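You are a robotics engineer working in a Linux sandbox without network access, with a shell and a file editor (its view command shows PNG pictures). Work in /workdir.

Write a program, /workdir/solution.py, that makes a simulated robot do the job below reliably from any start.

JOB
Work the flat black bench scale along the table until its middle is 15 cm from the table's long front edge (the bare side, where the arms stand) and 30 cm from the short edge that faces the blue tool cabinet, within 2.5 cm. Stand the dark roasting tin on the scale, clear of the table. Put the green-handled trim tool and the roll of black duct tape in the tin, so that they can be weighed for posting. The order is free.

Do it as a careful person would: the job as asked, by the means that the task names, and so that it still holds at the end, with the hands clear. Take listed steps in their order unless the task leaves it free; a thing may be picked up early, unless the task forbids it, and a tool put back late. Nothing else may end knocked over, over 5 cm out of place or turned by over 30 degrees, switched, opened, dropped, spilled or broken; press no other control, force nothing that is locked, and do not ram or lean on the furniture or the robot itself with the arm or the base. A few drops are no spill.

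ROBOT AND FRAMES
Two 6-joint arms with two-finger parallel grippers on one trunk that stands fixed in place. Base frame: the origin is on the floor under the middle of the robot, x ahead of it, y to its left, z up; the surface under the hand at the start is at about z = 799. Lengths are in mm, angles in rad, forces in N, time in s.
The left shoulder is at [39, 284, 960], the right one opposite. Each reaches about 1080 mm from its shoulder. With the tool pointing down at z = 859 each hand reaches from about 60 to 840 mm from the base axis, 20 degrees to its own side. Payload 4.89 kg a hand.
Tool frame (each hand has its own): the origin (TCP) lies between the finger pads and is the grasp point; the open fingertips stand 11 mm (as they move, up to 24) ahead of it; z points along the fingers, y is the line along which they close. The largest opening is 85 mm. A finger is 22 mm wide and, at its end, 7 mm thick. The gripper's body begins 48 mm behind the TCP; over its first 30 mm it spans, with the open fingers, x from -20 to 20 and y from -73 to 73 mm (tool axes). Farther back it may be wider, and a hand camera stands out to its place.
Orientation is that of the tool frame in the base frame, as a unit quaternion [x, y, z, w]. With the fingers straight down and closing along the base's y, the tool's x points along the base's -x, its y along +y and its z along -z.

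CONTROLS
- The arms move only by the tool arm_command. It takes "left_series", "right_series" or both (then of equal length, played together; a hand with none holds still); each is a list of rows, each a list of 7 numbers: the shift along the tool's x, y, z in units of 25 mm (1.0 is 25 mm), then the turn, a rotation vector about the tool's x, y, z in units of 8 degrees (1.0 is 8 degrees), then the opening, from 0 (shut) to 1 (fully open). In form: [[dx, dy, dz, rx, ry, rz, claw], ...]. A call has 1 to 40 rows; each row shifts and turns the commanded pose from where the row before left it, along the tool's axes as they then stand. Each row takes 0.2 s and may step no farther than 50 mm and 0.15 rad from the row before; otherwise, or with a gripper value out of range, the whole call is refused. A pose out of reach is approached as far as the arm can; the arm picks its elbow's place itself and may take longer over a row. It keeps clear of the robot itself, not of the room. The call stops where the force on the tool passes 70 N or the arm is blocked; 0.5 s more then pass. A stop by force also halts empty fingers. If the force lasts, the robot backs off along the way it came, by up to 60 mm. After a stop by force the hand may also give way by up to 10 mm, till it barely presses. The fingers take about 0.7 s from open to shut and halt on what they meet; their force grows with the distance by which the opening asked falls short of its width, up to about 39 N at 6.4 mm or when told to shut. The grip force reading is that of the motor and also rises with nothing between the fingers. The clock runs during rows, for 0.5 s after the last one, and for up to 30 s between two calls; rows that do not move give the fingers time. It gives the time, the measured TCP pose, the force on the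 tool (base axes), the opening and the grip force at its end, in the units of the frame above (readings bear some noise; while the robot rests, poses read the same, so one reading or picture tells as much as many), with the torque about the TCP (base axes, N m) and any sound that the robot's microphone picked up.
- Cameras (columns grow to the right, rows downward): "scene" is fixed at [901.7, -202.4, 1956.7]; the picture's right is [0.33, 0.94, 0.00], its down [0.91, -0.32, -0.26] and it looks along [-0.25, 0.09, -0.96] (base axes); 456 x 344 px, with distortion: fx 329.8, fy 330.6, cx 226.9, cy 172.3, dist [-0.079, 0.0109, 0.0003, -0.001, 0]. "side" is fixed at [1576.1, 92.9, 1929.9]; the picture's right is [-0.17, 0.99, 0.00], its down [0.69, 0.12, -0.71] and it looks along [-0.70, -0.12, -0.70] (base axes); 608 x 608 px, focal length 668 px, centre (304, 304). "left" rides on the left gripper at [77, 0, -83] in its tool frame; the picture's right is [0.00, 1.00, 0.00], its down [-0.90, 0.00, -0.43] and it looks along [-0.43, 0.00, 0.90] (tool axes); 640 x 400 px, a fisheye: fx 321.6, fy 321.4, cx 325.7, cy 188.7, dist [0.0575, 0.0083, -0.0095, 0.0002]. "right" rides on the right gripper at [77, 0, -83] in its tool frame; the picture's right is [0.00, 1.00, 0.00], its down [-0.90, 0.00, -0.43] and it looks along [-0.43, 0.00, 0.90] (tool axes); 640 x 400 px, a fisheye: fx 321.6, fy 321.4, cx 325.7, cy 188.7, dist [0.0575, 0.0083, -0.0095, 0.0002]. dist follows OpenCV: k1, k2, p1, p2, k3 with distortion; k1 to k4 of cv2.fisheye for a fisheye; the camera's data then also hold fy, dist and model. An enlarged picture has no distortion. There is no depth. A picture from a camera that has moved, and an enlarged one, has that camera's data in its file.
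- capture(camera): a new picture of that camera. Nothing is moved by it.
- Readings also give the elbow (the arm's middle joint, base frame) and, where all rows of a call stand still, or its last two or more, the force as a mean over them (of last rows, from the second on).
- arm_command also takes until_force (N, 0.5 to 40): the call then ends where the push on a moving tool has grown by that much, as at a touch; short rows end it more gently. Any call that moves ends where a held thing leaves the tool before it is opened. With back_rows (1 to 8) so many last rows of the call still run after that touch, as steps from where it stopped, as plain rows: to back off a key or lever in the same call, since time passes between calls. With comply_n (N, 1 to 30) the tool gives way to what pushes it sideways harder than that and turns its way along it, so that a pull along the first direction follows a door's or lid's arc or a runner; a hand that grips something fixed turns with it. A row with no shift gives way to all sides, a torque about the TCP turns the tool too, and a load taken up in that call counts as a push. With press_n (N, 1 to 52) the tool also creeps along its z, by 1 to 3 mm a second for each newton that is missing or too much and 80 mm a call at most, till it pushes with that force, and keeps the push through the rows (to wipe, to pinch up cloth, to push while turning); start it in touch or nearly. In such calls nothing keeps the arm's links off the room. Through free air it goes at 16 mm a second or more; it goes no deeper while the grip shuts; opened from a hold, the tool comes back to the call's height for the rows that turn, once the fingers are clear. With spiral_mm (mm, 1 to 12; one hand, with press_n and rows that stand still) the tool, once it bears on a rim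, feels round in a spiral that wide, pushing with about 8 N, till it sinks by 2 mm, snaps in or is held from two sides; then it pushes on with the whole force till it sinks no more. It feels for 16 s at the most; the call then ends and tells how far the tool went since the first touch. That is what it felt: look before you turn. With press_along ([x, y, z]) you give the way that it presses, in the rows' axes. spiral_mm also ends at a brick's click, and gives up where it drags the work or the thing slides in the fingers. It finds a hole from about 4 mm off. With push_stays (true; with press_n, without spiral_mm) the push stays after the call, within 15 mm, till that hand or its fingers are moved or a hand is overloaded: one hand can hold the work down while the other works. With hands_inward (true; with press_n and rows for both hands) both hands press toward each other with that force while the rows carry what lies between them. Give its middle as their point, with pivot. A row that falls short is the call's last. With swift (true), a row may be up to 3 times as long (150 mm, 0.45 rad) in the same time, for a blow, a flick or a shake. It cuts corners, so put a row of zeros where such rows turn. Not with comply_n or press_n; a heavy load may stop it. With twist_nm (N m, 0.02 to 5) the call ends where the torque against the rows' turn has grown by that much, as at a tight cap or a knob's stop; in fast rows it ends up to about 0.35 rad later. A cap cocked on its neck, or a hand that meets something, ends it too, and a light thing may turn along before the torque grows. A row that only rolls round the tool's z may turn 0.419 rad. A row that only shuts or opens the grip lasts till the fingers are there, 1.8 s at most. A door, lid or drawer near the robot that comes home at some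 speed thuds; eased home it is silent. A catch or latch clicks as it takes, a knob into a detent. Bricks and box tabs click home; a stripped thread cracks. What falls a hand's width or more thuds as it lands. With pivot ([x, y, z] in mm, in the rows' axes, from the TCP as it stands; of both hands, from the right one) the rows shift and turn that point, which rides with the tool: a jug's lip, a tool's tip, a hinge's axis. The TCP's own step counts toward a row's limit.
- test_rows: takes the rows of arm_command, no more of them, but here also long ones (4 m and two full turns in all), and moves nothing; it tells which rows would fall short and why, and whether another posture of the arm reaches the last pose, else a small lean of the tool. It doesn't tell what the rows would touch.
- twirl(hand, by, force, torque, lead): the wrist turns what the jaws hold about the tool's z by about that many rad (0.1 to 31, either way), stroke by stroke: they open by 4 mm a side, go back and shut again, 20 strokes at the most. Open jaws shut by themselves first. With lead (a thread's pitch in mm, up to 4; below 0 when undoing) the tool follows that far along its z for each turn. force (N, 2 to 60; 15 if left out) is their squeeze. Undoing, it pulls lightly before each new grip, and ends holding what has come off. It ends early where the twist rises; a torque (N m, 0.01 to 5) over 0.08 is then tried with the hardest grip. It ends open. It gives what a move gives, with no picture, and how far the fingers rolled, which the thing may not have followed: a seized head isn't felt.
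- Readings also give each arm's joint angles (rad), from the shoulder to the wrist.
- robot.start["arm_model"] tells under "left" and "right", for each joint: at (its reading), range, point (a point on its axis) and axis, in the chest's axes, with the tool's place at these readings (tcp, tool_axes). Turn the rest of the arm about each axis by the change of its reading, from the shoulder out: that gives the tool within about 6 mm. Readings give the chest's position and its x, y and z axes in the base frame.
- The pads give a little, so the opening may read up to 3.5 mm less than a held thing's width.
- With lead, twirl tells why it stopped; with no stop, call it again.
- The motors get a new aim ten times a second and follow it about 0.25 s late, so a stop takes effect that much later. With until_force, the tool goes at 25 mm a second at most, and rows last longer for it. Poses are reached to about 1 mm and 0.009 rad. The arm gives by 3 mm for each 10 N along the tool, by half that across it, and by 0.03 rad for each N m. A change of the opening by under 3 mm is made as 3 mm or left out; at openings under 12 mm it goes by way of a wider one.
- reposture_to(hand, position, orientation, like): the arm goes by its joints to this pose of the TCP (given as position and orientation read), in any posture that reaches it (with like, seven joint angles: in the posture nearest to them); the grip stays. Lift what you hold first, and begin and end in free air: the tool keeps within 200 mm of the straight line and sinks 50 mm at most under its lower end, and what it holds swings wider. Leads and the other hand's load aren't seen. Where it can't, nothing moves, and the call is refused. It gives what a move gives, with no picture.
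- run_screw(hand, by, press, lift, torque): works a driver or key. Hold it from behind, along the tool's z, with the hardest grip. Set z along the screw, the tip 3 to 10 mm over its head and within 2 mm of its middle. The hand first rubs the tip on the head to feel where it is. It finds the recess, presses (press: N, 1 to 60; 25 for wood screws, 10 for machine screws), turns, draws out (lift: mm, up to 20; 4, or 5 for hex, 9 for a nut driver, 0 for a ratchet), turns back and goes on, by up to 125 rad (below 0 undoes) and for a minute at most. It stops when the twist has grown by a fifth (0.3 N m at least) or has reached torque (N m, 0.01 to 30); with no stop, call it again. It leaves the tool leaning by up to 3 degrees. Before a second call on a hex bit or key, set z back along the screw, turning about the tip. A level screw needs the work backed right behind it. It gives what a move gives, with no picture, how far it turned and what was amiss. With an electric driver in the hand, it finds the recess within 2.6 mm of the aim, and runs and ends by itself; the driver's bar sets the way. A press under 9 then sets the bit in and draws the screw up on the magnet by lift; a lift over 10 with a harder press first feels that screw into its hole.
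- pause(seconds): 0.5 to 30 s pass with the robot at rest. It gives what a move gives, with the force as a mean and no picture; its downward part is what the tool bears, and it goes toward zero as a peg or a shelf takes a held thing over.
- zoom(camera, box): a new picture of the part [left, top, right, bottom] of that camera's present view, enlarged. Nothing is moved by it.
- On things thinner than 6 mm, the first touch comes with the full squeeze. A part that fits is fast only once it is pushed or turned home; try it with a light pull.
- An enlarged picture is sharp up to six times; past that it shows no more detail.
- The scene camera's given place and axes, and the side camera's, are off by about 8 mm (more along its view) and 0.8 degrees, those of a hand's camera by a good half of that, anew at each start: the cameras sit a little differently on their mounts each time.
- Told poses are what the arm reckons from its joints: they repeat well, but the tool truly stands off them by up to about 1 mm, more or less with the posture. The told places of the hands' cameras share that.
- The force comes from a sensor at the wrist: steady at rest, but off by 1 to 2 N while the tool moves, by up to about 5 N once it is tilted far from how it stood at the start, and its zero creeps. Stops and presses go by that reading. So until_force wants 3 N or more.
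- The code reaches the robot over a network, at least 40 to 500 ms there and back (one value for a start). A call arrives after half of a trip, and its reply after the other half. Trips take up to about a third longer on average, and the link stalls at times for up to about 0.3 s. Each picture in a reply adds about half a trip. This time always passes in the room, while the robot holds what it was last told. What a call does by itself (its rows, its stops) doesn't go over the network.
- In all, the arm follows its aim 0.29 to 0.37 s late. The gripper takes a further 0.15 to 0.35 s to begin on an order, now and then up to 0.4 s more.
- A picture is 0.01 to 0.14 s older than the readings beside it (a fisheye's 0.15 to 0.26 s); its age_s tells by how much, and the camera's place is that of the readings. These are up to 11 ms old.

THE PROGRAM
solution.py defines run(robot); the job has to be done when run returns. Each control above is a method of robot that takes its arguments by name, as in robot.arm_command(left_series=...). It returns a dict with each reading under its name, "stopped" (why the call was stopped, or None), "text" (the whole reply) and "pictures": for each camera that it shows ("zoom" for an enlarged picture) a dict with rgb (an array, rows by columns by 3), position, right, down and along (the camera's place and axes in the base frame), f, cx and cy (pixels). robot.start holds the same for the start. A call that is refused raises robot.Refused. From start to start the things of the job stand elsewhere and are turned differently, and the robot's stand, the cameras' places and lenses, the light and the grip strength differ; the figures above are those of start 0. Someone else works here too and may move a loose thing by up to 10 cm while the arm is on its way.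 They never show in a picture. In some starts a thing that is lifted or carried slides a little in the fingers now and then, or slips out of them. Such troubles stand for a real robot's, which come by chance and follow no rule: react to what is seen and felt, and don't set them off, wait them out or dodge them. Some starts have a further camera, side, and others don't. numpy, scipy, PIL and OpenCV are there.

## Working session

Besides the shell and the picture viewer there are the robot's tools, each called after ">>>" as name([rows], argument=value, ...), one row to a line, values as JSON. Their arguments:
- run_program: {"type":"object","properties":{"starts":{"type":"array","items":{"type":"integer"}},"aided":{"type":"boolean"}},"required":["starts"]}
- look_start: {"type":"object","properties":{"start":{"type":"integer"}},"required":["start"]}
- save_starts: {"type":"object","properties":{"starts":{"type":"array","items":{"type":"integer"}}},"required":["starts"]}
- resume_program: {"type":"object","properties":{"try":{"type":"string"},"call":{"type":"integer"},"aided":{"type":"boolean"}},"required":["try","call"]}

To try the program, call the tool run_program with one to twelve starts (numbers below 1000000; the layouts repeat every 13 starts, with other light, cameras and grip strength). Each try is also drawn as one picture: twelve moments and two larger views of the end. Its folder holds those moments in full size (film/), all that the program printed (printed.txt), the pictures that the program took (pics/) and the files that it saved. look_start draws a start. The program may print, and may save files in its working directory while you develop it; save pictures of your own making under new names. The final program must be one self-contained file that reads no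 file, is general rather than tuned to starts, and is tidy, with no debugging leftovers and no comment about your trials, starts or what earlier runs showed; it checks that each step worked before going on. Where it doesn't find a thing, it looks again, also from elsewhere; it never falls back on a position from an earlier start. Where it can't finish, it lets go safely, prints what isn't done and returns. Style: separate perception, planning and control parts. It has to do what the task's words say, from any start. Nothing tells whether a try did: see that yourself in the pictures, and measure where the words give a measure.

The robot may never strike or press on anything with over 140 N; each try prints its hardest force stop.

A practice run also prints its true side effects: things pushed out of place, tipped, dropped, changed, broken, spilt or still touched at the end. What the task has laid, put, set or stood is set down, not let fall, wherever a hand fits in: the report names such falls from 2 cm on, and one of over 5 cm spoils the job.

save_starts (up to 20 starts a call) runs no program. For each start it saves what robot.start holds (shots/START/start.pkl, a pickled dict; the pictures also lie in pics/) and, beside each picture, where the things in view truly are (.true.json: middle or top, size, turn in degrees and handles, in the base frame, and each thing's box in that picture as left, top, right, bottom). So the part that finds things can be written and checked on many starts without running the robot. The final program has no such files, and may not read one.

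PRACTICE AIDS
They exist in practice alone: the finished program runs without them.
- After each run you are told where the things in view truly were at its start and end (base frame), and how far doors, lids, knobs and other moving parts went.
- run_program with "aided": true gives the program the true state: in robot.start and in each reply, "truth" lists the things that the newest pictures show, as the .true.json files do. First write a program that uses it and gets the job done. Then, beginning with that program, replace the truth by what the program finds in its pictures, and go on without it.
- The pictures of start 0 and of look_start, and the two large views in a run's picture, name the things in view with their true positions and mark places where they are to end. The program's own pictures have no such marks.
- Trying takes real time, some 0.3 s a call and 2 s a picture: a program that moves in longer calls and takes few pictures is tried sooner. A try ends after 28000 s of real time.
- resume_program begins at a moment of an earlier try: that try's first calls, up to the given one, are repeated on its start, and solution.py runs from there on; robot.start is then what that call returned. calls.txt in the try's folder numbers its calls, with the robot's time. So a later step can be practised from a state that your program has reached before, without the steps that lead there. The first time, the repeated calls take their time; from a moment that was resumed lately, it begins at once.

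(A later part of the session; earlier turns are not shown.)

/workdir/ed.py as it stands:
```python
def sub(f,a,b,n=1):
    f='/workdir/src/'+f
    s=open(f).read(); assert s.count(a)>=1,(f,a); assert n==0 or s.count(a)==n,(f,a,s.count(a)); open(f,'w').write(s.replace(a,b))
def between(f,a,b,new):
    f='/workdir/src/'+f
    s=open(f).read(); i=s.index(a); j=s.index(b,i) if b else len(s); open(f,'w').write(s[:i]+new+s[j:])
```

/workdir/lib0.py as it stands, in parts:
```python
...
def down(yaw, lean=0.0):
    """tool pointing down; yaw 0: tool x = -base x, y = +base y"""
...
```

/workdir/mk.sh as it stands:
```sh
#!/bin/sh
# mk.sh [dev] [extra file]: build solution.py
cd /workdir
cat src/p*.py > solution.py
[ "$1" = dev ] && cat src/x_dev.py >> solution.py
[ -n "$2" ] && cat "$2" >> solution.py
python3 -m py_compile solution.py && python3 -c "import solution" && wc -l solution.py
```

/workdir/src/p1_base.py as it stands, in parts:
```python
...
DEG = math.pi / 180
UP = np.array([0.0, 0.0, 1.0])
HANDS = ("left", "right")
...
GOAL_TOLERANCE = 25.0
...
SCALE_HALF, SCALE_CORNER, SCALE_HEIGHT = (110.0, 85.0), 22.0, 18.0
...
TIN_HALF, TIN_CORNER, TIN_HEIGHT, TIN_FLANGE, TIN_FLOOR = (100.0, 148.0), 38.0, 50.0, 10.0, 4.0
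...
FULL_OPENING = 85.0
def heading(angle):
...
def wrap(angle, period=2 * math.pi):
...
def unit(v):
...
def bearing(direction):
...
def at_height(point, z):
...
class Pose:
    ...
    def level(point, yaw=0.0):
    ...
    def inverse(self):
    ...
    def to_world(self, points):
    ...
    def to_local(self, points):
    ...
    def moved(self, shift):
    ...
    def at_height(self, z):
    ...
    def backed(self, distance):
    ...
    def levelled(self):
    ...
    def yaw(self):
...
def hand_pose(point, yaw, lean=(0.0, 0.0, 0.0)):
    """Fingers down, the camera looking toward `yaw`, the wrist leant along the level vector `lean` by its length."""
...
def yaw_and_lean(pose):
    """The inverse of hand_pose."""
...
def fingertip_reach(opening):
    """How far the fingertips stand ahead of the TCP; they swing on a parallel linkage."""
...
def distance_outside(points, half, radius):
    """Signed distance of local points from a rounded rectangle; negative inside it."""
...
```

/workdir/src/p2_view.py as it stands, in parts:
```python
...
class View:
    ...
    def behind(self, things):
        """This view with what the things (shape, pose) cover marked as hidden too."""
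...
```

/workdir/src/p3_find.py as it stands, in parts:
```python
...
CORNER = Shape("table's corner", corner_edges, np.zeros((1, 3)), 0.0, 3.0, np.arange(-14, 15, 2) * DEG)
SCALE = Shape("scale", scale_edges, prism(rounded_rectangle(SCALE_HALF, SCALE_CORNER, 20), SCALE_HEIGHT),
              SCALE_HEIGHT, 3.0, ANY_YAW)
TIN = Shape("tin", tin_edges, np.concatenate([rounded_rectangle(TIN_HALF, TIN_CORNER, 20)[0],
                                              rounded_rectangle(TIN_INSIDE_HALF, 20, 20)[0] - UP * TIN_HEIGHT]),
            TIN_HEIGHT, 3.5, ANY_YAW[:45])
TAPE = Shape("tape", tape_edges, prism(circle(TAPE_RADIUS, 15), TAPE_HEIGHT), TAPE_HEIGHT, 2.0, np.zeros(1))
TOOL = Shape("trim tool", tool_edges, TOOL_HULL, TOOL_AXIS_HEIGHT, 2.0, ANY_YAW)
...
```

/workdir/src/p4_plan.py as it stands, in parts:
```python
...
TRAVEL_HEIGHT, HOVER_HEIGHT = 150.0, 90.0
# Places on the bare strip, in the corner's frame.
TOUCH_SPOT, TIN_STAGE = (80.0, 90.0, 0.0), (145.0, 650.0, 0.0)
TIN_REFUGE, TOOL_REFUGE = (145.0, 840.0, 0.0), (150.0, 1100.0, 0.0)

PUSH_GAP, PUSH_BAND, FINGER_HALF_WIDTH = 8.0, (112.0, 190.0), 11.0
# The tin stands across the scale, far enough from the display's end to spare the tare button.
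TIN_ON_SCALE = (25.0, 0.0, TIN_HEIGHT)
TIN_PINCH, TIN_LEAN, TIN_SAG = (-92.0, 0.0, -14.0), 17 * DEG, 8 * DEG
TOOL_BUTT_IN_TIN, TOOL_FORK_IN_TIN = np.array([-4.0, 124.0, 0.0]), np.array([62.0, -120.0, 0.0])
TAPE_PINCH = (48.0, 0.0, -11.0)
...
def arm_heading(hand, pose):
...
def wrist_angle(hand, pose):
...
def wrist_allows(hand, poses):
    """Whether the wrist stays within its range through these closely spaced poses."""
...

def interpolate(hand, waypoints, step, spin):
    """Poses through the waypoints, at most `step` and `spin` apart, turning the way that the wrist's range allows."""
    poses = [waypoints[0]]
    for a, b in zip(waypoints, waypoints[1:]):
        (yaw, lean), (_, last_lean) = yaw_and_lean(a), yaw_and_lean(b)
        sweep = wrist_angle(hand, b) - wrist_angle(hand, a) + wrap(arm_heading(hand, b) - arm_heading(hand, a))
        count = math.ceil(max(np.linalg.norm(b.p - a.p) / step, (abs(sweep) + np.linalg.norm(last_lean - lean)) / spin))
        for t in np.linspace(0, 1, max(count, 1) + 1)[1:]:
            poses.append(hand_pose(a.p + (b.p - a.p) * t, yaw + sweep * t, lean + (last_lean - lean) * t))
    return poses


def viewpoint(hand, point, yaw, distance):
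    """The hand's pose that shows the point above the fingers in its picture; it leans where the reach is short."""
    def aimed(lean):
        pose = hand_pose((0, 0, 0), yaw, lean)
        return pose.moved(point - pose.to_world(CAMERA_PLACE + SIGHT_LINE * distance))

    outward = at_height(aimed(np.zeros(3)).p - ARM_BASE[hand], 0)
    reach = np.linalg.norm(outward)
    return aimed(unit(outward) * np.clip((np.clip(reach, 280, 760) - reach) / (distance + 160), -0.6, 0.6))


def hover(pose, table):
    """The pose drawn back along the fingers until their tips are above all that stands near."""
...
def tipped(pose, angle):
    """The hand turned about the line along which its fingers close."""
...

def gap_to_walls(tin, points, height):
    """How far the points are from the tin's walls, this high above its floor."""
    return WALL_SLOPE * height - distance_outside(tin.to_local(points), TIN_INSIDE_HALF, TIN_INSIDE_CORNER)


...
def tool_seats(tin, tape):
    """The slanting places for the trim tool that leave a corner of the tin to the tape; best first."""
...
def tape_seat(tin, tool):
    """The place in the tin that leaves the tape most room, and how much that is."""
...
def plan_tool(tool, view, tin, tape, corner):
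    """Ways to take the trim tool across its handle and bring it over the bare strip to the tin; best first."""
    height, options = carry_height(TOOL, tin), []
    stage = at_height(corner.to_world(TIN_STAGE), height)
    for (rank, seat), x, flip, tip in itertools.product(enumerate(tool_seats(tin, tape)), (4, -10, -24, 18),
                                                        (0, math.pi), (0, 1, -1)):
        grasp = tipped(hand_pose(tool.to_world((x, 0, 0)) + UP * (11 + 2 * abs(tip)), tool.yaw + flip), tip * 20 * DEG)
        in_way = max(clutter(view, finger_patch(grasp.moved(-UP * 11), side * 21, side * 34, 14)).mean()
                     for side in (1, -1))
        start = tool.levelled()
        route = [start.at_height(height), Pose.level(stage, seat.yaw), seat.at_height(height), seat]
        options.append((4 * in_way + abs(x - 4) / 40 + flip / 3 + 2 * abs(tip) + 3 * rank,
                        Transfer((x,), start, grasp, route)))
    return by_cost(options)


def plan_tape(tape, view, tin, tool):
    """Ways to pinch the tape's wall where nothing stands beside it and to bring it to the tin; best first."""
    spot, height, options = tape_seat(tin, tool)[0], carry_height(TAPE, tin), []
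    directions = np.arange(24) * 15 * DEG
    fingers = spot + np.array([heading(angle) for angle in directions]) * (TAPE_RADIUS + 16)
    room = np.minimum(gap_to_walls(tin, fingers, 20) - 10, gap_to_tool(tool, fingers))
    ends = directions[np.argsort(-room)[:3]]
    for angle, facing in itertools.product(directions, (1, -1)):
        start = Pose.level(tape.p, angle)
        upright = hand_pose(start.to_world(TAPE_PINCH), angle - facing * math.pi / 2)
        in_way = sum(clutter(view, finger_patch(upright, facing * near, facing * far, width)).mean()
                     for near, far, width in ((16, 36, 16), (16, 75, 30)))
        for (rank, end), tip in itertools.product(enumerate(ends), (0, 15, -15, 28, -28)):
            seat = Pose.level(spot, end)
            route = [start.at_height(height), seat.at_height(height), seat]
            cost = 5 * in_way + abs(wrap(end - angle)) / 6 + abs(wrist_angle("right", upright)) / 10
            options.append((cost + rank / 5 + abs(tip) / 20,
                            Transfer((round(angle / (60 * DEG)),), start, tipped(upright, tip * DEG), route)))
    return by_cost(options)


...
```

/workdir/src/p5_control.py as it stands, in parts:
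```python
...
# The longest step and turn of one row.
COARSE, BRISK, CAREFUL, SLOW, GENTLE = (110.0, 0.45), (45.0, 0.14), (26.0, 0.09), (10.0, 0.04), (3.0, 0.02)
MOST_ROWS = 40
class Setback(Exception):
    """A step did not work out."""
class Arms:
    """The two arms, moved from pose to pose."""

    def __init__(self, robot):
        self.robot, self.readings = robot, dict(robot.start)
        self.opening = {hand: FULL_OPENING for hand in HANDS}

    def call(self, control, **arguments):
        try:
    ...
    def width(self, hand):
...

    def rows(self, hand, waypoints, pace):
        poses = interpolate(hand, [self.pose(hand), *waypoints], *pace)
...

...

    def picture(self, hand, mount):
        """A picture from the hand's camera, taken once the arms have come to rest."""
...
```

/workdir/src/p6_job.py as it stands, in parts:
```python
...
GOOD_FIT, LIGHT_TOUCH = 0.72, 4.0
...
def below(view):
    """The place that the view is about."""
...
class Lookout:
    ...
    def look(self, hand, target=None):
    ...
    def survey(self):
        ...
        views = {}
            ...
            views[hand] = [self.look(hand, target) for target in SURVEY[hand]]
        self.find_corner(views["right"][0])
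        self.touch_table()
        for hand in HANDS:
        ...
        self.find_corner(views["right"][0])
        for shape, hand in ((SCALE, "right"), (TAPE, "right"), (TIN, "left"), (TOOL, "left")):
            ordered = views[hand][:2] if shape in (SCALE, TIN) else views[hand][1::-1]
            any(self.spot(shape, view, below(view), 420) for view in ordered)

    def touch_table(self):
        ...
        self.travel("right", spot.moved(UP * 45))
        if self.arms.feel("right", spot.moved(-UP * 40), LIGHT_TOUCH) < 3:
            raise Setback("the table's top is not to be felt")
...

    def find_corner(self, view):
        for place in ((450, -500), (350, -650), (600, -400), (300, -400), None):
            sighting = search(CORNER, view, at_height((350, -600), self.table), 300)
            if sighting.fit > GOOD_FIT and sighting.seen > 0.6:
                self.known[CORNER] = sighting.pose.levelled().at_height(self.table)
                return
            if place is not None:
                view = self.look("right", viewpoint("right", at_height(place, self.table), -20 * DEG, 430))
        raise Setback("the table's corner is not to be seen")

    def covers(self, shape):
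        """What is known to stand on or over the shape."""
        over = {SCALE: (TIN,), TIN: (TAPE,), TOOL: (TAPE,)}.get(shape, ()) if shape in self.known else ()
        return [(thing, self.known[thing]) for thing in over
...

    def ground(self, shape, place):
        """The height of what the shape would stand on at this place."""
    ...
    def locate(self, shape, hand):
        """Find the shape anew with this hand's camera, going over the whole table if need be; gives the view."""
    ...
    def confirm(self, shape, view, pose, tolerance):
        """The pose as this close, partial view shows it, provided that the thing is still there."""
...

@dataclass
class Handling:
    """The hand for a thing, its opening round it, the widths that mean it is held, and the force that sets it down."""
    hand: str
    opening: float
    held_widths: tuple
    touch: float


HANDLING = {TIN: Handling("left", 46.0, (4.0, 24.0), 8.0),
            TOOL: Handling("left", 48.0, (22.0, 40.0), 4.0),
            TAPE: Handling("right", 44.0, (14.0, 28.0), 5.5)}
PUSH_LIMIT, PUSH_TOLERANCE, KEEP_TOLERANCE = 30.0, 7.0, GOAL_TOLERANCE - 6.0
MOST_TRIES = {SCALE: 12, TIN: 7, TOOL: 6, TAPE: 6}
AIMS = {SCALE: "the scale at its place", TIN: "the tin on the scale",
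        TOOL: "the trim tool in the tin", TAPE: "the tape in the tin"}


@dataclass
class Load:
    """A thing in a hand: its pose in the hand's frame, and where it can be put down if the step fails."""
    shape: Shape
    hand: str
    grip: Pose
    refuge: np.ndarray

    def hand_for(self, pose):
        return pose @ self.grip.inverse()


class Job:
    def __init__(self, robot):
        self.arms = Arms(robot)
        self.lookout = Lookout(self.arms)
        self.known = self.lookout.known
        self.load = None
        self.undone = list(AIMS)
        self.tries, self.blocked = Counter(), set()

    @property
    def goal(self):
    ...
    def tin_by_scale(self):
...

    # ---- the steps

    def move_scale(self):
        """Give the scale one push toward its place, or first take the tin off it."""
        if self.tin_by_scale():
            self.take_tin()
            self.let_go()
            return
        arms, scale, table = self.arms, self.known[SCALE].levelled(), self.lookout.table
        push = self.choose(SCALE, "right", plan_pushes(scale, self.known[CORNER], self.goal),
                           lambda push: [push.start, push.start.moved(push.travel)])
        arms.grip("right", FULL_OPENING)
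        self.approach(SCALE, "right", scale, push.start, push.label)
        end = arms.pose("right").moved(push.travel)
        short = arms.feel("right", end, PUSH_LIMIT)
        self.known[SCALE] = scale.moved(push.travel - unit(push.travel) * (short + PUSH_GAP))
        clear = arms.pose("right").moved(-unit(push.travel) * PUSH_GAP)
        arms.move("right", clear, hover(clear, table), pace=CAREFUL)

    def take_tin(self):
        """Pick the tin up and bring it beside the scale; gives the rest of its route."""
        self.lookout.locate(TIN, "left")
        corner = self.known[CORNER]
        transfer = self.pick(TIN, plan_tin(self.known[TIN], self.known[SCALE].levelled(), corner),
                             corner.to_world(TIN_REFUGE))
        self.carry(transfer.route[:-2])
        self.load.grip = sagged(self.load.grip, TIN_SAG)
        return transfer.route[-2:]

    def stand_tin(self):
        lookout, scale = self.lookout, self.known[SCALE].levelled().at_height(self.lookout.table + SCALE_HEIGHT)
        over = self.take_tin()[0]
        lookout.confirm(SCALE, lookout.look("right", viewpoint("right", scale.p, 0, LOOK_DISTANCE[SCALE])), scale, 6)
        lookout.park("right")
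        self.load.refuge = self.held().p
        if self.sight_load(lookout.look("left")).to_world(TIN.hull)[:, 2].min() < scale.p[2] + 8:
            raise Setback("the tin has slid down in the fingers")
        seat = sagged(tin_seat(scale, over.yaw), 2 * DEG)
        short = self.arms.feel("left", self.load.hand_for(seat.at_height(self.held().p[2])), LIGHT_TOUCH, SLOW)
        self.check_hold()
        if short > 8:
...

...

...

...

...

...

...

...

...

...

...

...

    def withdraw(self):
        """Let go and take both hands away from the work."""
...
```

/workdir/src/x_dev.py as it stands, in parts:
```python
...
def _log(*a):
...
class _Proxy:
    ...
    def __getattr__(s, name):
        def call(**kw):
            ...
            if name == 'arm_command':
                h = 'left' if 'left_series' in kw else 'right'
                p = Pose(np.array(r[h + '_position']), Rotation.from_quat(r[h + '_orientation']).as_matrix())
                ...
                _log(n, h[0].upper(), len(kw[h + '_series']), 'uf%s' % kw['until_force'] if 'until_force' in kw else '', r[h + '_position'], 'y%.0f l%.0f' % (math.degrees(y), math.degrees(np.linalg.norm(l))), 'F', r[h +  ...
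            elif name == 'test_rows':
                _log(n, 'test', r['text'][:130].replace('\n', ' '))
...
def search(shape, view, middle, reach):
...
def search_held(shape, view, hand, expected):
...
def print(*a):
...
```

```bash
cd /workdir && cp -r src src_onehand
python3 - <<'EOF'
from ed import *
f='p4_plan.py'
between(f,"# Places on the bare strip","TOOL_BUTT_IN_TIN",'''# Places on the bare strip, in the corner's frame.
TOUCH_SPOT, TIN_STAGE, TOOL_REFUGE = (80.0, 90.0, 0.0), (145.0, 700.0, 0.0), (150.0, 1100.0, 0.0)

PUSH_GAP, PUSH_BAND, FINGER_HALF_WIDTH = 8.0, (112.0, 180.0), 11.0
# The tin stands across the scale, far enough from the display's end to spare the tare button.
TIN_ON_SCALE = (25.0, 0.0, TIN_HEIGHT)
TIN_PINCH, TIN_LEAN, TIN_LIFT = np.array([92.0, 90.0, -14.0]), 14 * DEG, 42.0
''')
between(f,"def interpolate","def viewpoint",'''def sweep_between(hand, a, b):
    """The turn about the vertical from one pose of the hand to another, the way that the wrist's range allows."""
    return wrist_angle(hand, b) - wrist_angle(hand, a) + wrap(arm_heading(hand, b) - arm_heading(hand, a))


def steps_between(hand, a, b, step, spin):
    turning = abs(sweep_between(hand, a, b)) + np.linalg.norm(yaw_and_lean(b)[1] - yaw_and_lean(a)[1])
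    return max(1, math.ceil(np.linalg.norm(b.p - a.p) / step), math.ceil(turning / spin))


def interpolate(hand, a, b, steps):
    (yaw, lean), (_, last_lean), sweep = yaw_and_lean(a), yaw_and_lean(b), sweep_between(hand, a, b)
    return [hand_pose(a.p + (b.p - a.p) * t, yaw + sweep * t, lean + (last_lean - lean) * t)
            for t in np.linspace(0, 1, steps + 1)]


''')
between(f,"@dataclass\nclass Push","def gap_to_walls",'''@dataclass
class Transfer:
    """One way to move a thing: the thing as it stands, the hands' poses at it, and the thing's poses on its way."""
    label: tuple
    thing: Pose
    grasps: dict
    route: list

    def hands_for(self, pose):
        return {hand: pose @ self.thing.inverse() @ grasp for hand, grasp in self.grasps.items()}


def by_cost(options):
    return [option for _, option in sorted(options, key=lambda pair: pair[0])]


def plan_pushes(scale, corner, goal):
    """Straight pushes that bring the scale nearer to the goal, best first: both open fingers flat on one side.

    A push is cut short where the scale would leave the bare strip between the front edge and the mat.
    """
    depth, options = corner.to_local(scale.p)[0], []
    for side in range(4):
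        inward = -heading(scale.yaw + side * math.pi / 2)
        length, deeper = (goal - scale.p) @ inward, inward @ corner.R[:, 0]
        room = PUSH_BAND[1] - depth if deeper > 0 else depth - PUSH_BAND[0]
        length = min(length, room / max(abs(deeper), 0.01))
        spot = scale.p - inward * (SCALE_HALF[side % 2] + FINGER_HALF_WIDTH + PUSH_GAP)
        for flip, lean in itertools.product((0, math.pi), (0.0, 22 * DEG)) if length > 2 else ():
            height = corner.p[2] + 6 + fingertip_reach(FULL_OPENING) + FINGER_HALF_WIDTH * math.sin(lean)
            start = hand_pose(at_height(spot, height), bearing(-inward) + flip, inward * lean)
            push = Transfer((side, lean), scale, {"right": start}, [scale.moved(inward * (length + PUSH_GAP))])
            options.append((10 * flip + 150 * lean - length, push))
    return by_cost(options)


def crowds(tin, scale):
    """Whether the tin, with its handles, leaves the fingers too little room round the scale."""
    return distance_outside(tin.to_local(scale.to_world(SCALE.hull)), np.add(TIN_HALF, (0, 25)), TIN_CORNER).min() < 45


def half_turned(pose):
    return pose @ Pose.level((0, 0, 0), math.pi)


def aligned(tin, yaw):
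    """The tin's pose, told the one of its two ways that is nearer to this yaw."""
    return tin if abs(wrap(tin.yaw - yaw)) < math.pi / 2 else half_turned(tin)


def glide(start, end):
    """Level poses from start to end, with little turn between one and the next."""
    sweep = wrap(end.yaw - start.yaw)
    return [Pose.level(start.p + (end.p - start.p) * t, start.yaw + sweep * t)
            for t in np.linspace(0, 1, 2 + int(abs(sweep) / (10 * DEG)))]


def wall_pinch(tin, side, along, facing, tip):
    """The hand's pose on one of the tin's long walls, leaning as the wall does."""
    upright = hand_pose(TIN_PINCH * (side, along, 1), facing * math.pi / 2, (side * TIN_LEAN, 0, 0))
    return tipped(tin @ upright, tip * 12 * DEG)


def plan_lift(tin, seat, table):
    """Ways for both hands to carry the tin low to its seat; they pinch the long walls near opposite corners."""
    seat = aligned(seat, 0)
    tin = aligned(tin, seat.yaw)
    if abs(wrap(seat.yaw - tin.yaw)) > 45 * DEG:
        return []
    height = max(table + TIN_HEIGHT + TIN_LIFT, tin.p[2] + 20)
    route = glide(tin.at_height(height), seat.at_height(height)) + [seat]
    return [Transfer(("lift", facing), tin,
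                     {"left": wall_pinch(tin, 1, 1, facing, 0), "right": wall_pinch(tin, -1, -1, -1, tip)}, route)
            for tip in (0, 1, -1) for facing in (-1, 1)]


def plan_slide(tin, seat):
    """Ways for the left hand to slide the tin over the table to its seat and turn it there; best first."""
    options = []
    for end, side, facing, tip in itertools.product((seat, half_turned(seat)), (1, -1), (1, -1), (0, 1, -1)):
        route = [tin.moved(UP * 2)] + glide(Pose.level(end.p + UP * 2, tin.yaw), end.moved(UP * 2)) + [end]
        options.append((abs(wrap(end.yaw - tin.yaw)) + 4 * abs(tip),
                        Transfer(("slide", side), tin, {"left": wall_pinch(tin, side, 0, facing, tip)}, route)))
    return by_cost(options)


''')
sub(f,'''        start = tool.levelled()
        route = [start.at_height(height), Pose.level(stage, seat.yaw), seat.at_height(height), seat]''','''        route = [tool.levelled().at_height(height), Pose.level(stage, seat.yaw), seat.at_height(height), seat]''')
sub(f,"Transfer((x,), start, grasp, route)",'Transfer((x,), tool, {"left": grasp}, route)')
sub(f,'''        start = Pose.level(tape.p, angle)
        upright = hand_pose(start.to_world(TAPE_PINCH), angle - facing * math.pi / 2)''','''        start = tape @ Pose.level((0, 0, 0), angle - tape.yaw)
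        upright = start @ hand_pose(TAPE_PINCH, -facing * math.pi / 2)''')
sub(f,"route = [start.at_height(height), seat.at_height(height), seat]","route = [start.levelled().at_height(height), seat.at_height(height), seat]")
sub(f,'''            options.append((cost + rank / 5 + abs(tip) / 20,
                            Transfer((round(angle / (60 * DEG)),), start, tipped(upright, tip * DEG), route)))''',
'''            transfer = Transfer((round(angle / (60 * DEG)),), start, {"right": tipped(upright, tip * DEG)}, route)
            options.append((cost + rank / 5 + abs(tip) / 20, transfer))''')

f='p5_control.py'
sub(f,'''    """The two arms, moved from pose to pose."""''','''    """The two arms, moved from station to station; a station gives the pose of one hand or of both."""''')
between(f,"    def rows(self","    def picture",'''    def rows(self, stations, pace):
        """For each hand that the stations name, the rows that take it through them."""
        now = {hand: self.pose(hand) for station in stations for hand in station}
        rows = {hand: [] for hand in now}
        for station in stations:
            then = {**now, **station}
            steps = max(steps_between(hand, now[hand], then[hand], *pace) for hand in now)
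            for hand in now:
                poses = interpolate(hand, now[hand], then[hand], steps)
                rows[hand] += [self.row(hand, a.inverse() @ b) for a, b in zip(poses, poses[1:])]
            now = then
        return rows

    def row(self, hand, step):
        spin = Rotation.from_matrix(step.R).as_rotvec()
        return [*(step.p / 25).tolist(), *(spin / (8 * DEG)).tolist(), self.opening[hand] / FULL_OPENING]

    def play(self, rows, **options):
        """Run the rows; gives why they were stopped, or None."""
        for first in range(0, max(map(len, rows.values())), MOST_ROWS):
            series = {f"{hand}_series": part[first:first + MOST_ROWS] for hand, part in rows.items()}
            stopped = self.call("arm_command", **series, **options)["stopped"]
            if stopped:
                return stopped
        return None

    def can_reach(self, stations):
        series = {f"{hand}_series": part for hand, part in self.rows(stations, COARSE).items()}
        try:
            return "fall short" not in self.call("test_rows", **series)["text"]
        except Setback:
            return False

    def move(self, *stations, pace=BRISK):
        stopped = self.play(self.rows(stations, pace))
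        if stopped:
            raise Setback(f"a move was cut short ({stopped})")

    def feel(self, station, force):
        """Go slowly toward the station until a hand meets this force; gives how far short of it the hands stay."""
        self.play(self.rows([station], GENTLE), until_force=force)
        return max(float(np.linalg.norm(target.p - self.pose(hand).p)) for hand, target in station.items())

    def grip(self, hands, opening):
        if any(self.opening[hand] != opening for hand in hands):
            self.opening.update(dict.fromkeys(hands, opening))
            self.play({hand: [self.row(hand, Pose.level((0, 0, 0)))] for hand in hands})

    def travel(self, hand, target, safe_height):
        """Take the empty hand to the target: up first, then across, and down last."""
        here = self.pose(hand)
        if np.linalg.norm(target.p - here.p) < 5 and np.abs(target.R - here.R).max() < 0.03:
            return
        poses = [here.backed((safe_height - here.p[2]) / abs(here.R[2, 2]))] if here.p[2] < safe_height - 5 else []
        poses += [target.at_height(safe_height)] if target.p[2] < safe_height - 5 else []
        self.move(*({hand: pose} for pose in [*poses, target]))

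''')
sub(f,"COARSE, BRISK, CAREFUL, SLOW, GENTLE = (110.0, 0.45)","COARSE, BRISK, CAREFUL, SLOW, GENTLE = (150.0, 0.6)")

f='p6_job.py'
sub(f,'''        self.find_corner(views["right"][0])
        self.touch_table()''','''        if not any(self.spot(SCALE, view, below(view), 420) for view in views["right"][:2]):
            self.locate(SCALE, "right")
        self.find_corner(views["right"][0])
        self.touch_table()''')
sub(f,'''        for shape, hand in ((SCALE, "right"), (TAPE, "right"), (TIN, "left"), (TOOL, "left")):
            ordered = views[hand][:2] if shape in (SCALE, TIN) else views[hand][1::-1]
            any(self.spot(shape, view, below(view), 420) for view in ordered)''','''        for shape, hand in ((TIN, "left"), (TOOL, "left"), (TAPE, "right")):
            ordered = views[hand][:2] if shape is TIN else views[hand][1::-1]
            any(self.spot(shape, view, below(view), 420) for view in ordered)''')
sub(f,'''self.arms.feel("right", spot.moved(-UP * 40), LIGHT_TOUCH)''','''self.arms.feel({"right": spot.moved(-UP * 40)}, LIGHT_TOUCH)''')
between(f,"    def find_corner","    def covers",'''    def find_corner(self, view):
        """Find the corner before the scale and to its right; the one behind the scale is only the mat's."""
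        middle = at_height(self.known[SCALE].p - (350, 450, 0), self.table)
        for aim in ((300, 100, 0), (200, -50, 0), (400, 200, 0), (150, 200, 0), None):
            sighting = search(CORNER, view, middle, 300)
            if sighting.fit > GOOD_FIT and sighting.seen > 0.6:
                self.known[CORNER] = sighting.pose.levelled().at_height(self.table)
                return
            if aim is not None:
                view = self.look("right", viewpoint("right", middle + aim, -20 * DEG, 430))
        raise Setback("the table's corner is not to be seen")

''')
between(f,"@dataclass\nclass Handling","class Job",'''@dataclass
class Handling:
    """The fingers' opening round a thing, the widths that mean it is held, and the force that sets it down."""
    opening: float
    held_widths: tuple
    touch: float


HANDLING = {TIN: Handling(46.0, (4.0, 24.0), 6.5), TOOL: Handling(48.0, (22.0, 40.0), 4.0),
            TAPE: Handling(44.0, (14.0, 28.0), 5.5)}
PUSH_LIMIT, PUSH_TOLERANCE, KEEP_TOLERANCE = 30.0, 7.0, GOAL_TOLERANCE - 6.0
MOST_TRIES = {SCALE: 14, TIN: 9, TOOL: 6, TAPE: 6}
AIMS = {SCALE: "the scale at its place", TIN: "the tin on the scale",
        TOOL: "the trim tool in the tin", TAPE: "the tape in the tin"}


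@dataclass
class Load:
    """A thing's pose in the frame of each hand that holds it, and the point over which to put it down if need be."""
    shape: Shape
    grips: dict
    refuge: np.ndarray = None

    @property
    def hand(self):
        return next(iter(self.grips))


''')
sub(f,"        self.load = None\n        self.undone","        self.load = Load(TIN, {})\n        self.undone")
between(f,"    # ---- the steps","    def withdraw",'''    # ---- the steps

    def move_scale(self):
        """Give the scale one push toward its place, or first get the tin out of the way."""
        arms, scale, corner = self.arms, self.known[SCALE].levelled(), self.known[CORNER]
        if TIN in self.known and crowds(self.known[TIN], scale):
            aside = corner.to_world((TIN_STAGE[0], corner.to_local(scale.p)[1] + 440, TIN_HEIGHT))
            self.move_tin(Pose.level(aside, self.known[TIN].yaw), Pose.level(aside, self.known[TIN].yaw))
            return
        push = self.choose(SCALE, plan_pushes(scale, corner, self.goal))
        arms.grip(["right"], FULL_OPENING)
        self.approach(SCALE, "right", push, scale)
        travel = push.route[0].p - scale.p
        short = arms.feel({"right": arms.pose("right").moved(travel)}, PUSH_LIMIT)
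        self.known[SCALE] = scale.moved(travel - unit(travel) * (short + PUSH_GAP))
        clear = arms.pose("right").moved(-unit(travel) * PUSH_GAP)
        arms.move({"right": clear}, {"right": hover(clear, self.lookout.table)}, pace=CAREFUL)

    def stand_tin(self):
        scale = self.known[SCALE].levelled().at_height(self.lookout.table + SCALE_HEIGHT)
        stage = Pose.level(self.known[CORNER].to_world(TIN_STAGE) + UP * TIN_HEIGHT, scale.yaw)
        self.move_tin(scale @ Pose.level(TIN_ON_SCALE), stage)

    def move_tin(self, seat, stopover):
        """Carry the tin to its seat if both hands can; else slide it to the stopover."""
        lookout = self.lookout
        lookout.locate(TIN, "left")
        tin = self.known[TIN]
        transfer = self.pick(TIN, plan_lift(tin, seat, lookout.table) + plan_slide(tin, stopover))
        self.carry(transfer.route[:-1])
        if self.tin_by_scale():
            lookout.confirm(SCALE, lookout.look("right").behind([(TIN, self.held())]), self.known[SCALE], 6)
        if not -9 < self.lower(transfer.route[-1].p[2]) < 20:
            raise Setback("the tin did not come to rest where it should")
        self.release()

    def stow_tool(self):
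        view, tin = self.lookout.locate(TOOL, "left"), self.known[TIN].levelled()
        tape = None if TAPE in self.undone else self.known[TAPE]
        transfer = self.pick(TOOL, plan_tool(self.known[TOOL], view, tin, tape, self.known[CORNER]))
        self.load.refuge = at_height(self.known[CORNER].to_world(TOOL_REFUGE), self.load.refuge[2])
        self.stow(transfer, 10)

    def stow_tape(self):
        view, tin = self.lookout.locate(TAPE, "right"), self.known[TIN].levelled()
        tool = tool_seats(tin, None)[0] if TOOL in self.undone else self.known[TOOL]
        transfer = self.pick(TAPE, plan_tape(self.known[TAPE], view.behind([(TAPE, self.known[TAPE])]), tin, tool))
        self.stow(transfer, 12 if tape_seat(tin, tool)[1] > 3 else 20)

    def stow(self, transfer, allowance):
        """Bring what is held over the tin and lower it in; let go only if it comes to rest near the tin's floor."""
        shape, planned_for = self.load.shape, self.known[TIN].levelled()
        self.carry(transfer.route[:1])
        self.measure()
        self.carry(transfer.route[1:-1])
        view = self.measure().behind([(shape, self.held())])
        tin = self.lookout.confirm(TIN, view, planned_for, 8).levelled().at_height(planned_for.p[2])
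        over, seat = (tin @ planned_for.inverse() @ pose for pose in transfer.route[-2:])
        for _ in range(3):
            self.carry([over])
            self.lower(seat.p[2])
            self.measure()
            if -9 < self.held().p[2] - seat.p[2] < allowance:
                self.release()
                return
            self.carry([self.held().at_height(over.p[2])])
            self.measure()
        raise Setback(f"the {shape.name} did not come to rest in the tin")

    # ---- taking, carrying and setting down

    def choose(self, shape, plans):
        """The first plan that the arms can follow and that has not been found blocked."""
        tested = 0
        for plan in sorted(plans, key=lambda plan: (shape, plan.label) in self.blocked):
            stations = [{hand: pose} for hand, grasp in plan.grasps.items()
                        for pose in (hover(grasp, self.lookout.table), grasp)] + list(map(plan.hands_for, plan.route))
            if tested < 60 and all(wrist_allows(hand, [s[hand] for s in stations if hand in s]) for hand in plan.grasps):
                tested += 1
                if self.arms.can_reach(stations):
                    return plan
        raise Setback(f"the {shape.name} is out of reach")

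    def approach(self, shape, hand, plan, pose):
        """Feel the hand down to the thing, checking before and after that it is at about this pose; gives the pose."""
        arms, lookout = self.arms, self.lookout
        seen = lookout.confirm(shape, lookout.look(hand, hover(plan.hands_for(pose)[hand], lookout.table)), pose, 8)
        pose = pose.moved(at_height(seen.p - pose.p, 0))
        target = plan.hands_for(pose)[hand]
        arms.move({hand: hover(target, lookout.table)}, pace=SLOW)
        short = arms.feel({hand: target}, LIGHT_TOUCH)
        lookout.confirm(shape, lookout.look(hand), pose, 4)
        if short > 4:
            self.blocked.add((shape, plan.label))
            raise Setback(f"something is in the fingers' way beside the {shape.name}")
        return pose

    def pick(self, shape, plans):
        """Take hold of the thing by the best plan that can be followed; gives that plan."""
        arms, handling, transfer = self.arms, HANDLING[shape], self.choose(shape, plans)
        self.load, pose = Load(shape, {}), transfer.thing
        arms.grip(transfer.grasps, handling.opening)
        for hand in transfer.grasps:
            pose = self.approach(shape, hand, transfer, pose)
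            arms.grip([hand], 0.0)
            if not handling.held_widths[0] < arms.width(hand) < handling.held_widths[1]:
                arms.grip([hand], handling.opening)
                raise Setback(f"the fingers did not close on the {shape.name}")
            self.load.grips[hand] = arms.pose(hand).inverse() @ pose
        self.load.refuge = transfer.route[0].p
        return transfer

    def held(self):
        return self.arms.pose(self.load.hand) @ self.load.grips[self.load.hand]

    def check_hold(self):
        """Note where the load is, and raise a setback if it has left the fingers of a hand."""
        load = self.load
        self.known[load.shape] = self.held()
        empty = [hand for hand in load.grips if self.arms.width(hand) < HANDLING[load.shape].held_widths[0]]
        if empty:
            load.grips, load.refuge = {hand: grip for hand, grip in load.grips.items() if hand not in empty}, None
            raise Setback(f"the {load.shape.name} slipped out of the fingers")

    def carry(self, poses):
        stations = [{hand: pose @ grip.inverse() for hand, grip in self.load.grips.items()} for pose in poses]
        try:
            self.arms.move(*stations, pace=CAREFUL)
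        finally:
            self.check_hold()

    def measure(self):
        """See how the load sits in the fingers now; gives the view."""
        load, view = self.load, self.lookout.look(self.load.hand)
        self.check_hold()
        hand = self.arms.pose(load.hand)
        sighting = search_held(load.shape, view, hand, self.held())
        if sighting.fit > 0.55 and sighting.seen > 0.3:
            load.grips[load.hand] = hand.inverse() @ sighting.pose
        if self.held().tilt > 30 * DEG:
            raise Setback(f"the {load.shape.name} hangs askew")
        return view

    def lower(self, height):
        """Lower the load straight down until it bears; gives how far above the expected height that is."""
        descent = UP * (height - 12 - self.held().p[2])
        self.arms.feel({hand: self.arms.pose(hand).moved(descent) for hand in self.load.grips},
                       HANDLING[self.load.shape].touch)
        self.check_hold()
        return self.held().p[2] - height

    def release(self):
        load, hands = self.load, list(self.load.grips)
        self.known[load.shape] = self.held().levelled()
        load.grips = {}
        self.arms.grip(hands, HANDLING[load.shape].opening)
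        self.arms.move({hand: hover(self.arms.pose(hand), self.lookout.table) for hand in hands}, pace=SLOW)

    def let_go(self):
        """Put down whatever is still held: at its refuge, or else where it is."""
        shape = self.load.shape

        def go_to_refuge():
            if self.load.refuge is not None:
                self.carry([self.held().at_height(self.load.refuge[2]), Pose.level(self.load.refuge, self.held().yaw)])

        def go_down():
            self.lower(self.lookout.ground(shape, self.held().p) + shape.height)

        for step in (go_to_refuge, go_down, self.release):
            try:
                if self.load.grips:
                    step()
            except Setback as setback:
                print(f"While putting the {shape.name} down: {setback}.")

''')
f='x_dev.py'
between(f,"                h = 'left' if","            elif name == 'test_rows'",'''                for h in [h for h in HANDS if h + '_series' in kw]:
                    p = Pose(np.array(r[h + '_position']), Rotation.from_quat(r[h + '_orientation']).as_matrix())
                    y, l = yaw_and_lean(p)
                    _log(n, h[0].upper(), len(kw[h + '_series']), 'uf%s' % kw['until_force'] if 'until_force' in kw else '', r[h + '_position'], 'y%.0f l%.0f' % (math.degrees(y), math.degrees(np.linalg.norm(l))), 'F', r[h + '_force'], 'T', r[h + '_ft_torque'], 'w', r[h + '_width'], 'g%.0f' % r[h + '_finger_force'], (r['stopped'] or '')[:60])
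''')
EOF
cat > tr.sh <<'EOF'
#!/bin/sh
# tr.sh RUN [width]: short trace (no free moves)
grep -v "capture\| test every\| [RL] [0-9]*  \[.*w [4-8][0-9]\.[0-9] g[0-9]* $" /workdir/runs/$1/trace.txt | cut -c1-${2:-180}
EOF
./mk.sh dev
```

```text
1467 solution.py
```

>>> run_program(starts=[1,11], aided=true)

```text
start 1: the program ran to its end; ended at 391 s after 183 calls; force stops 0; side effects: none; picture: runs/011_start1/film.png
truly, at the start (base frame, mm): bench scale middle [487.0, -133.0, 806.0], turned -65.0 degrees; bare table strip top [475.0, 200.0, 797.0], turned -90.0 degrees; roasting tin middle [498.0, 254.0, 822.0], turned 110.0 degrees; bench scale pan top [503.0, -125.0, 815.0], turned -65.0 degrees; trim clip tool middle [786.0, 248.0, 813.0], turned -90.0 degrees; duct tape roll middle [857.0, -466.0, 824.0], turned 85.0 degrees; bench scale tare button middle [432.0, -219.0, 816.0], slid to -0.0 (shut 0.0, open 2.0); near right captive bolt middle [792.0, -366.0, 849.0], slid to -0.0 (shut 0.0, open 10.0); rail bolt middle [785.0, -255.0, 853.0], turned -90.0 degrees; port gasket middle [812.0, -295.0, 869.0], turned -90.0 degrees; dust cap middle [754.0, -428.0, 811.0], turned -90.0 degrees; port gasket middle [797.0, -193.0, 869.0], turned -90.0 degrees; oil-stained paper wad middle [802.0, -293.0, 832.0]; rail bolt middle [770.0, -148.0, 853.0], turned -90.0 degrees; port gasket middle [866.0, -247.0, 869.0], turned -90.0 degrees; flashlight middle [806.0, 302.0, 817.0], turned -58.0 degrees
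truly, at the end (base frame, mm): bench scale middle [481.0, -300.0, 806.0], turned -65.0 degrees; bare table strip top [475.0, 200.0, 797.0], turned -90.0 degrees; roasting tin middle [504.0, -291.0, 840.0], turned 114.0 degrees; bench scale pan top [498.0, -292.0, 815.0], turned -65.0 degrees; trim clip tool middle [475.0, -300.0, 832.0], turned 157.0 degrees; duct tape roll middle [549.0, -343.0, 843.0], turned 36.0 degrees; bench scale tare button middle [427.0, -386.0, 816.0], slid to -0.0 (shut 0.0, open 2.0)
truly, parts that move: bench scale tare button slides from 0 (shut) to 2 (open) mm: -0 at the start, -0 to -0 on the way, -0 at the end; near right captive bolt slides from 0 (shut) to 10 (open) mm: -0 at the start, -0 to -0 on the way, -0 at the end; lockout tail cap turns from 0 (shut) to 90 (open) degrees: 0 at the start, 0 to 0 on the way, 0 at the end; pliers handle turns from 0 (shut) to 22 (open) degrees: -0 at the start, -0 to -0 on the way, -0 at the end; far right captive bolt slides from 0 (shut) to 10 (open) mm: -0 at the start, -0 to -0 on the way, -0 at the end; near second captive bolt slides from 0 (shut) to 10 (open) mm: -0 at the start, -0 to -0 on the way, -0 at the end; near third captive bolt slides from 0 (shut) to 10 (open) mm: -0 at the start, -0 to -0 on the way, -0 at the end; near left captive bolt slides from 0 (shut) to 10 (open) mm: -0 at the start, -0 to -0 on the way, -0 at the end
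Looking again: the trim tool slipped out of the fingers.
Done.

start 11: the program ran to its end; ended at 376 s after 194 calls; force stops 0; side effects: none; picture: runs/011_start11/film.png
truly, at the start (base frame, mm): bench scale middle [469.0, -90.0, 806.0], turned -65.0 degrees; bare table strip top [425.0, 250.0, 797.0], turned -90.0 degrees; roasting tin middle [426.0, 349.0, 822.0], turned 10.0 degrees; bench scale pan top [485.0, -82.0, 815.0], turned -65.0 degrees; trim clip tool middle [736.0, 298.0, 813.0], turned -90.0 degrees; duct tape roll middle [843.0, -399.0, 824.0], turned -90.0 degrees; bench scale tare button middle [414.0, -176.0, 816.0], slid to -0.0 (shut 0.0, open 2.0); near third captive bolt middle [700.0, -220.0, 842.0], slid to -0.0 (shut 0.0, open 10.0); flashlight middle [756.0, 352.0, 817.0], turned -58.0 degrees; near second captive bolt middle [684.0, -118.0, 842.0], slid to -0.0 (shut 0.0, open 10.0); rail bolt middle [735.0, -205.0, 853.0], turned -90.0 degrees; port gasket middle [747.0, -143.0, 869.0], turned -90.0 degrees; rail bolt middle [720.0, -98.0, 853.0], turned -90.0 degrees; port gasket middle [762.0, -245.0, 869.0], turned -90.0 degrees; near left captive bolt middle [692.0, 23.0, 847.0], slid to -0.0 (shut 0.0, open 10.0); hose pliers middle [772.0, 152.0, 805.0], turned -90.0 degrees
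truly, at the end (base frame, mm): bench scale middle [427.0, -247.0, 806.0], turned -64.0 degrees; bare table strip top [425.0, 250.0, 797.0], turned -90.0 degrees; roasting tin middle [445.0, -239.0, 840.0], turned -65.0 degrees; bench scale pan top [443.0, -239.0, 815.0], turned -64.0 degrees; trim clip tool middle [416.0, -250.0, 832.0], turned 158.0 degrees; duct tape roll middle [492.0, -291.0, 843.0], turned -149.0 degrees
truly, parts that move: bench scale tare button slides from 0 (shut) to 2 (open) mm: -0 at the start, -0 to -0 on the way, -0 at the end; near third captive bolt slides from 0 (shut) to 10 (open) mm: -0 at the start, -0 to -0 on the way, -0 at the end; near second captive bolt slides from 0 (shut) to 10 (open) mm: -0 at the start, -0 to -0 on the way, -0 at the end; near left captive bolt slides from 0 (shut) to 10 (open) mm: -0 at the start, -0 to -0 on the way, -0 at the end; pliers handle turns from 0 (shut) to 22 (open) degrees: -0 at the start, -0 to -0 on the way, -0 at the end; telescopic handle slides from 0 (shut) to 70 (open) mm: -0 at the start, -0 to -0 on the way, -0 at the end; far left captive bolt slides from 0 (shut) to 10 (open) mm: -0 at the start, -0 to -0 on the way, -0 at the end; flashlight button slides from 0 (shut) to 2 (open) mm: -0 at the start, -0 to -0 on the way, -0 at the end
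Looking again: the scale is no longer where it was seen.
Done.
```

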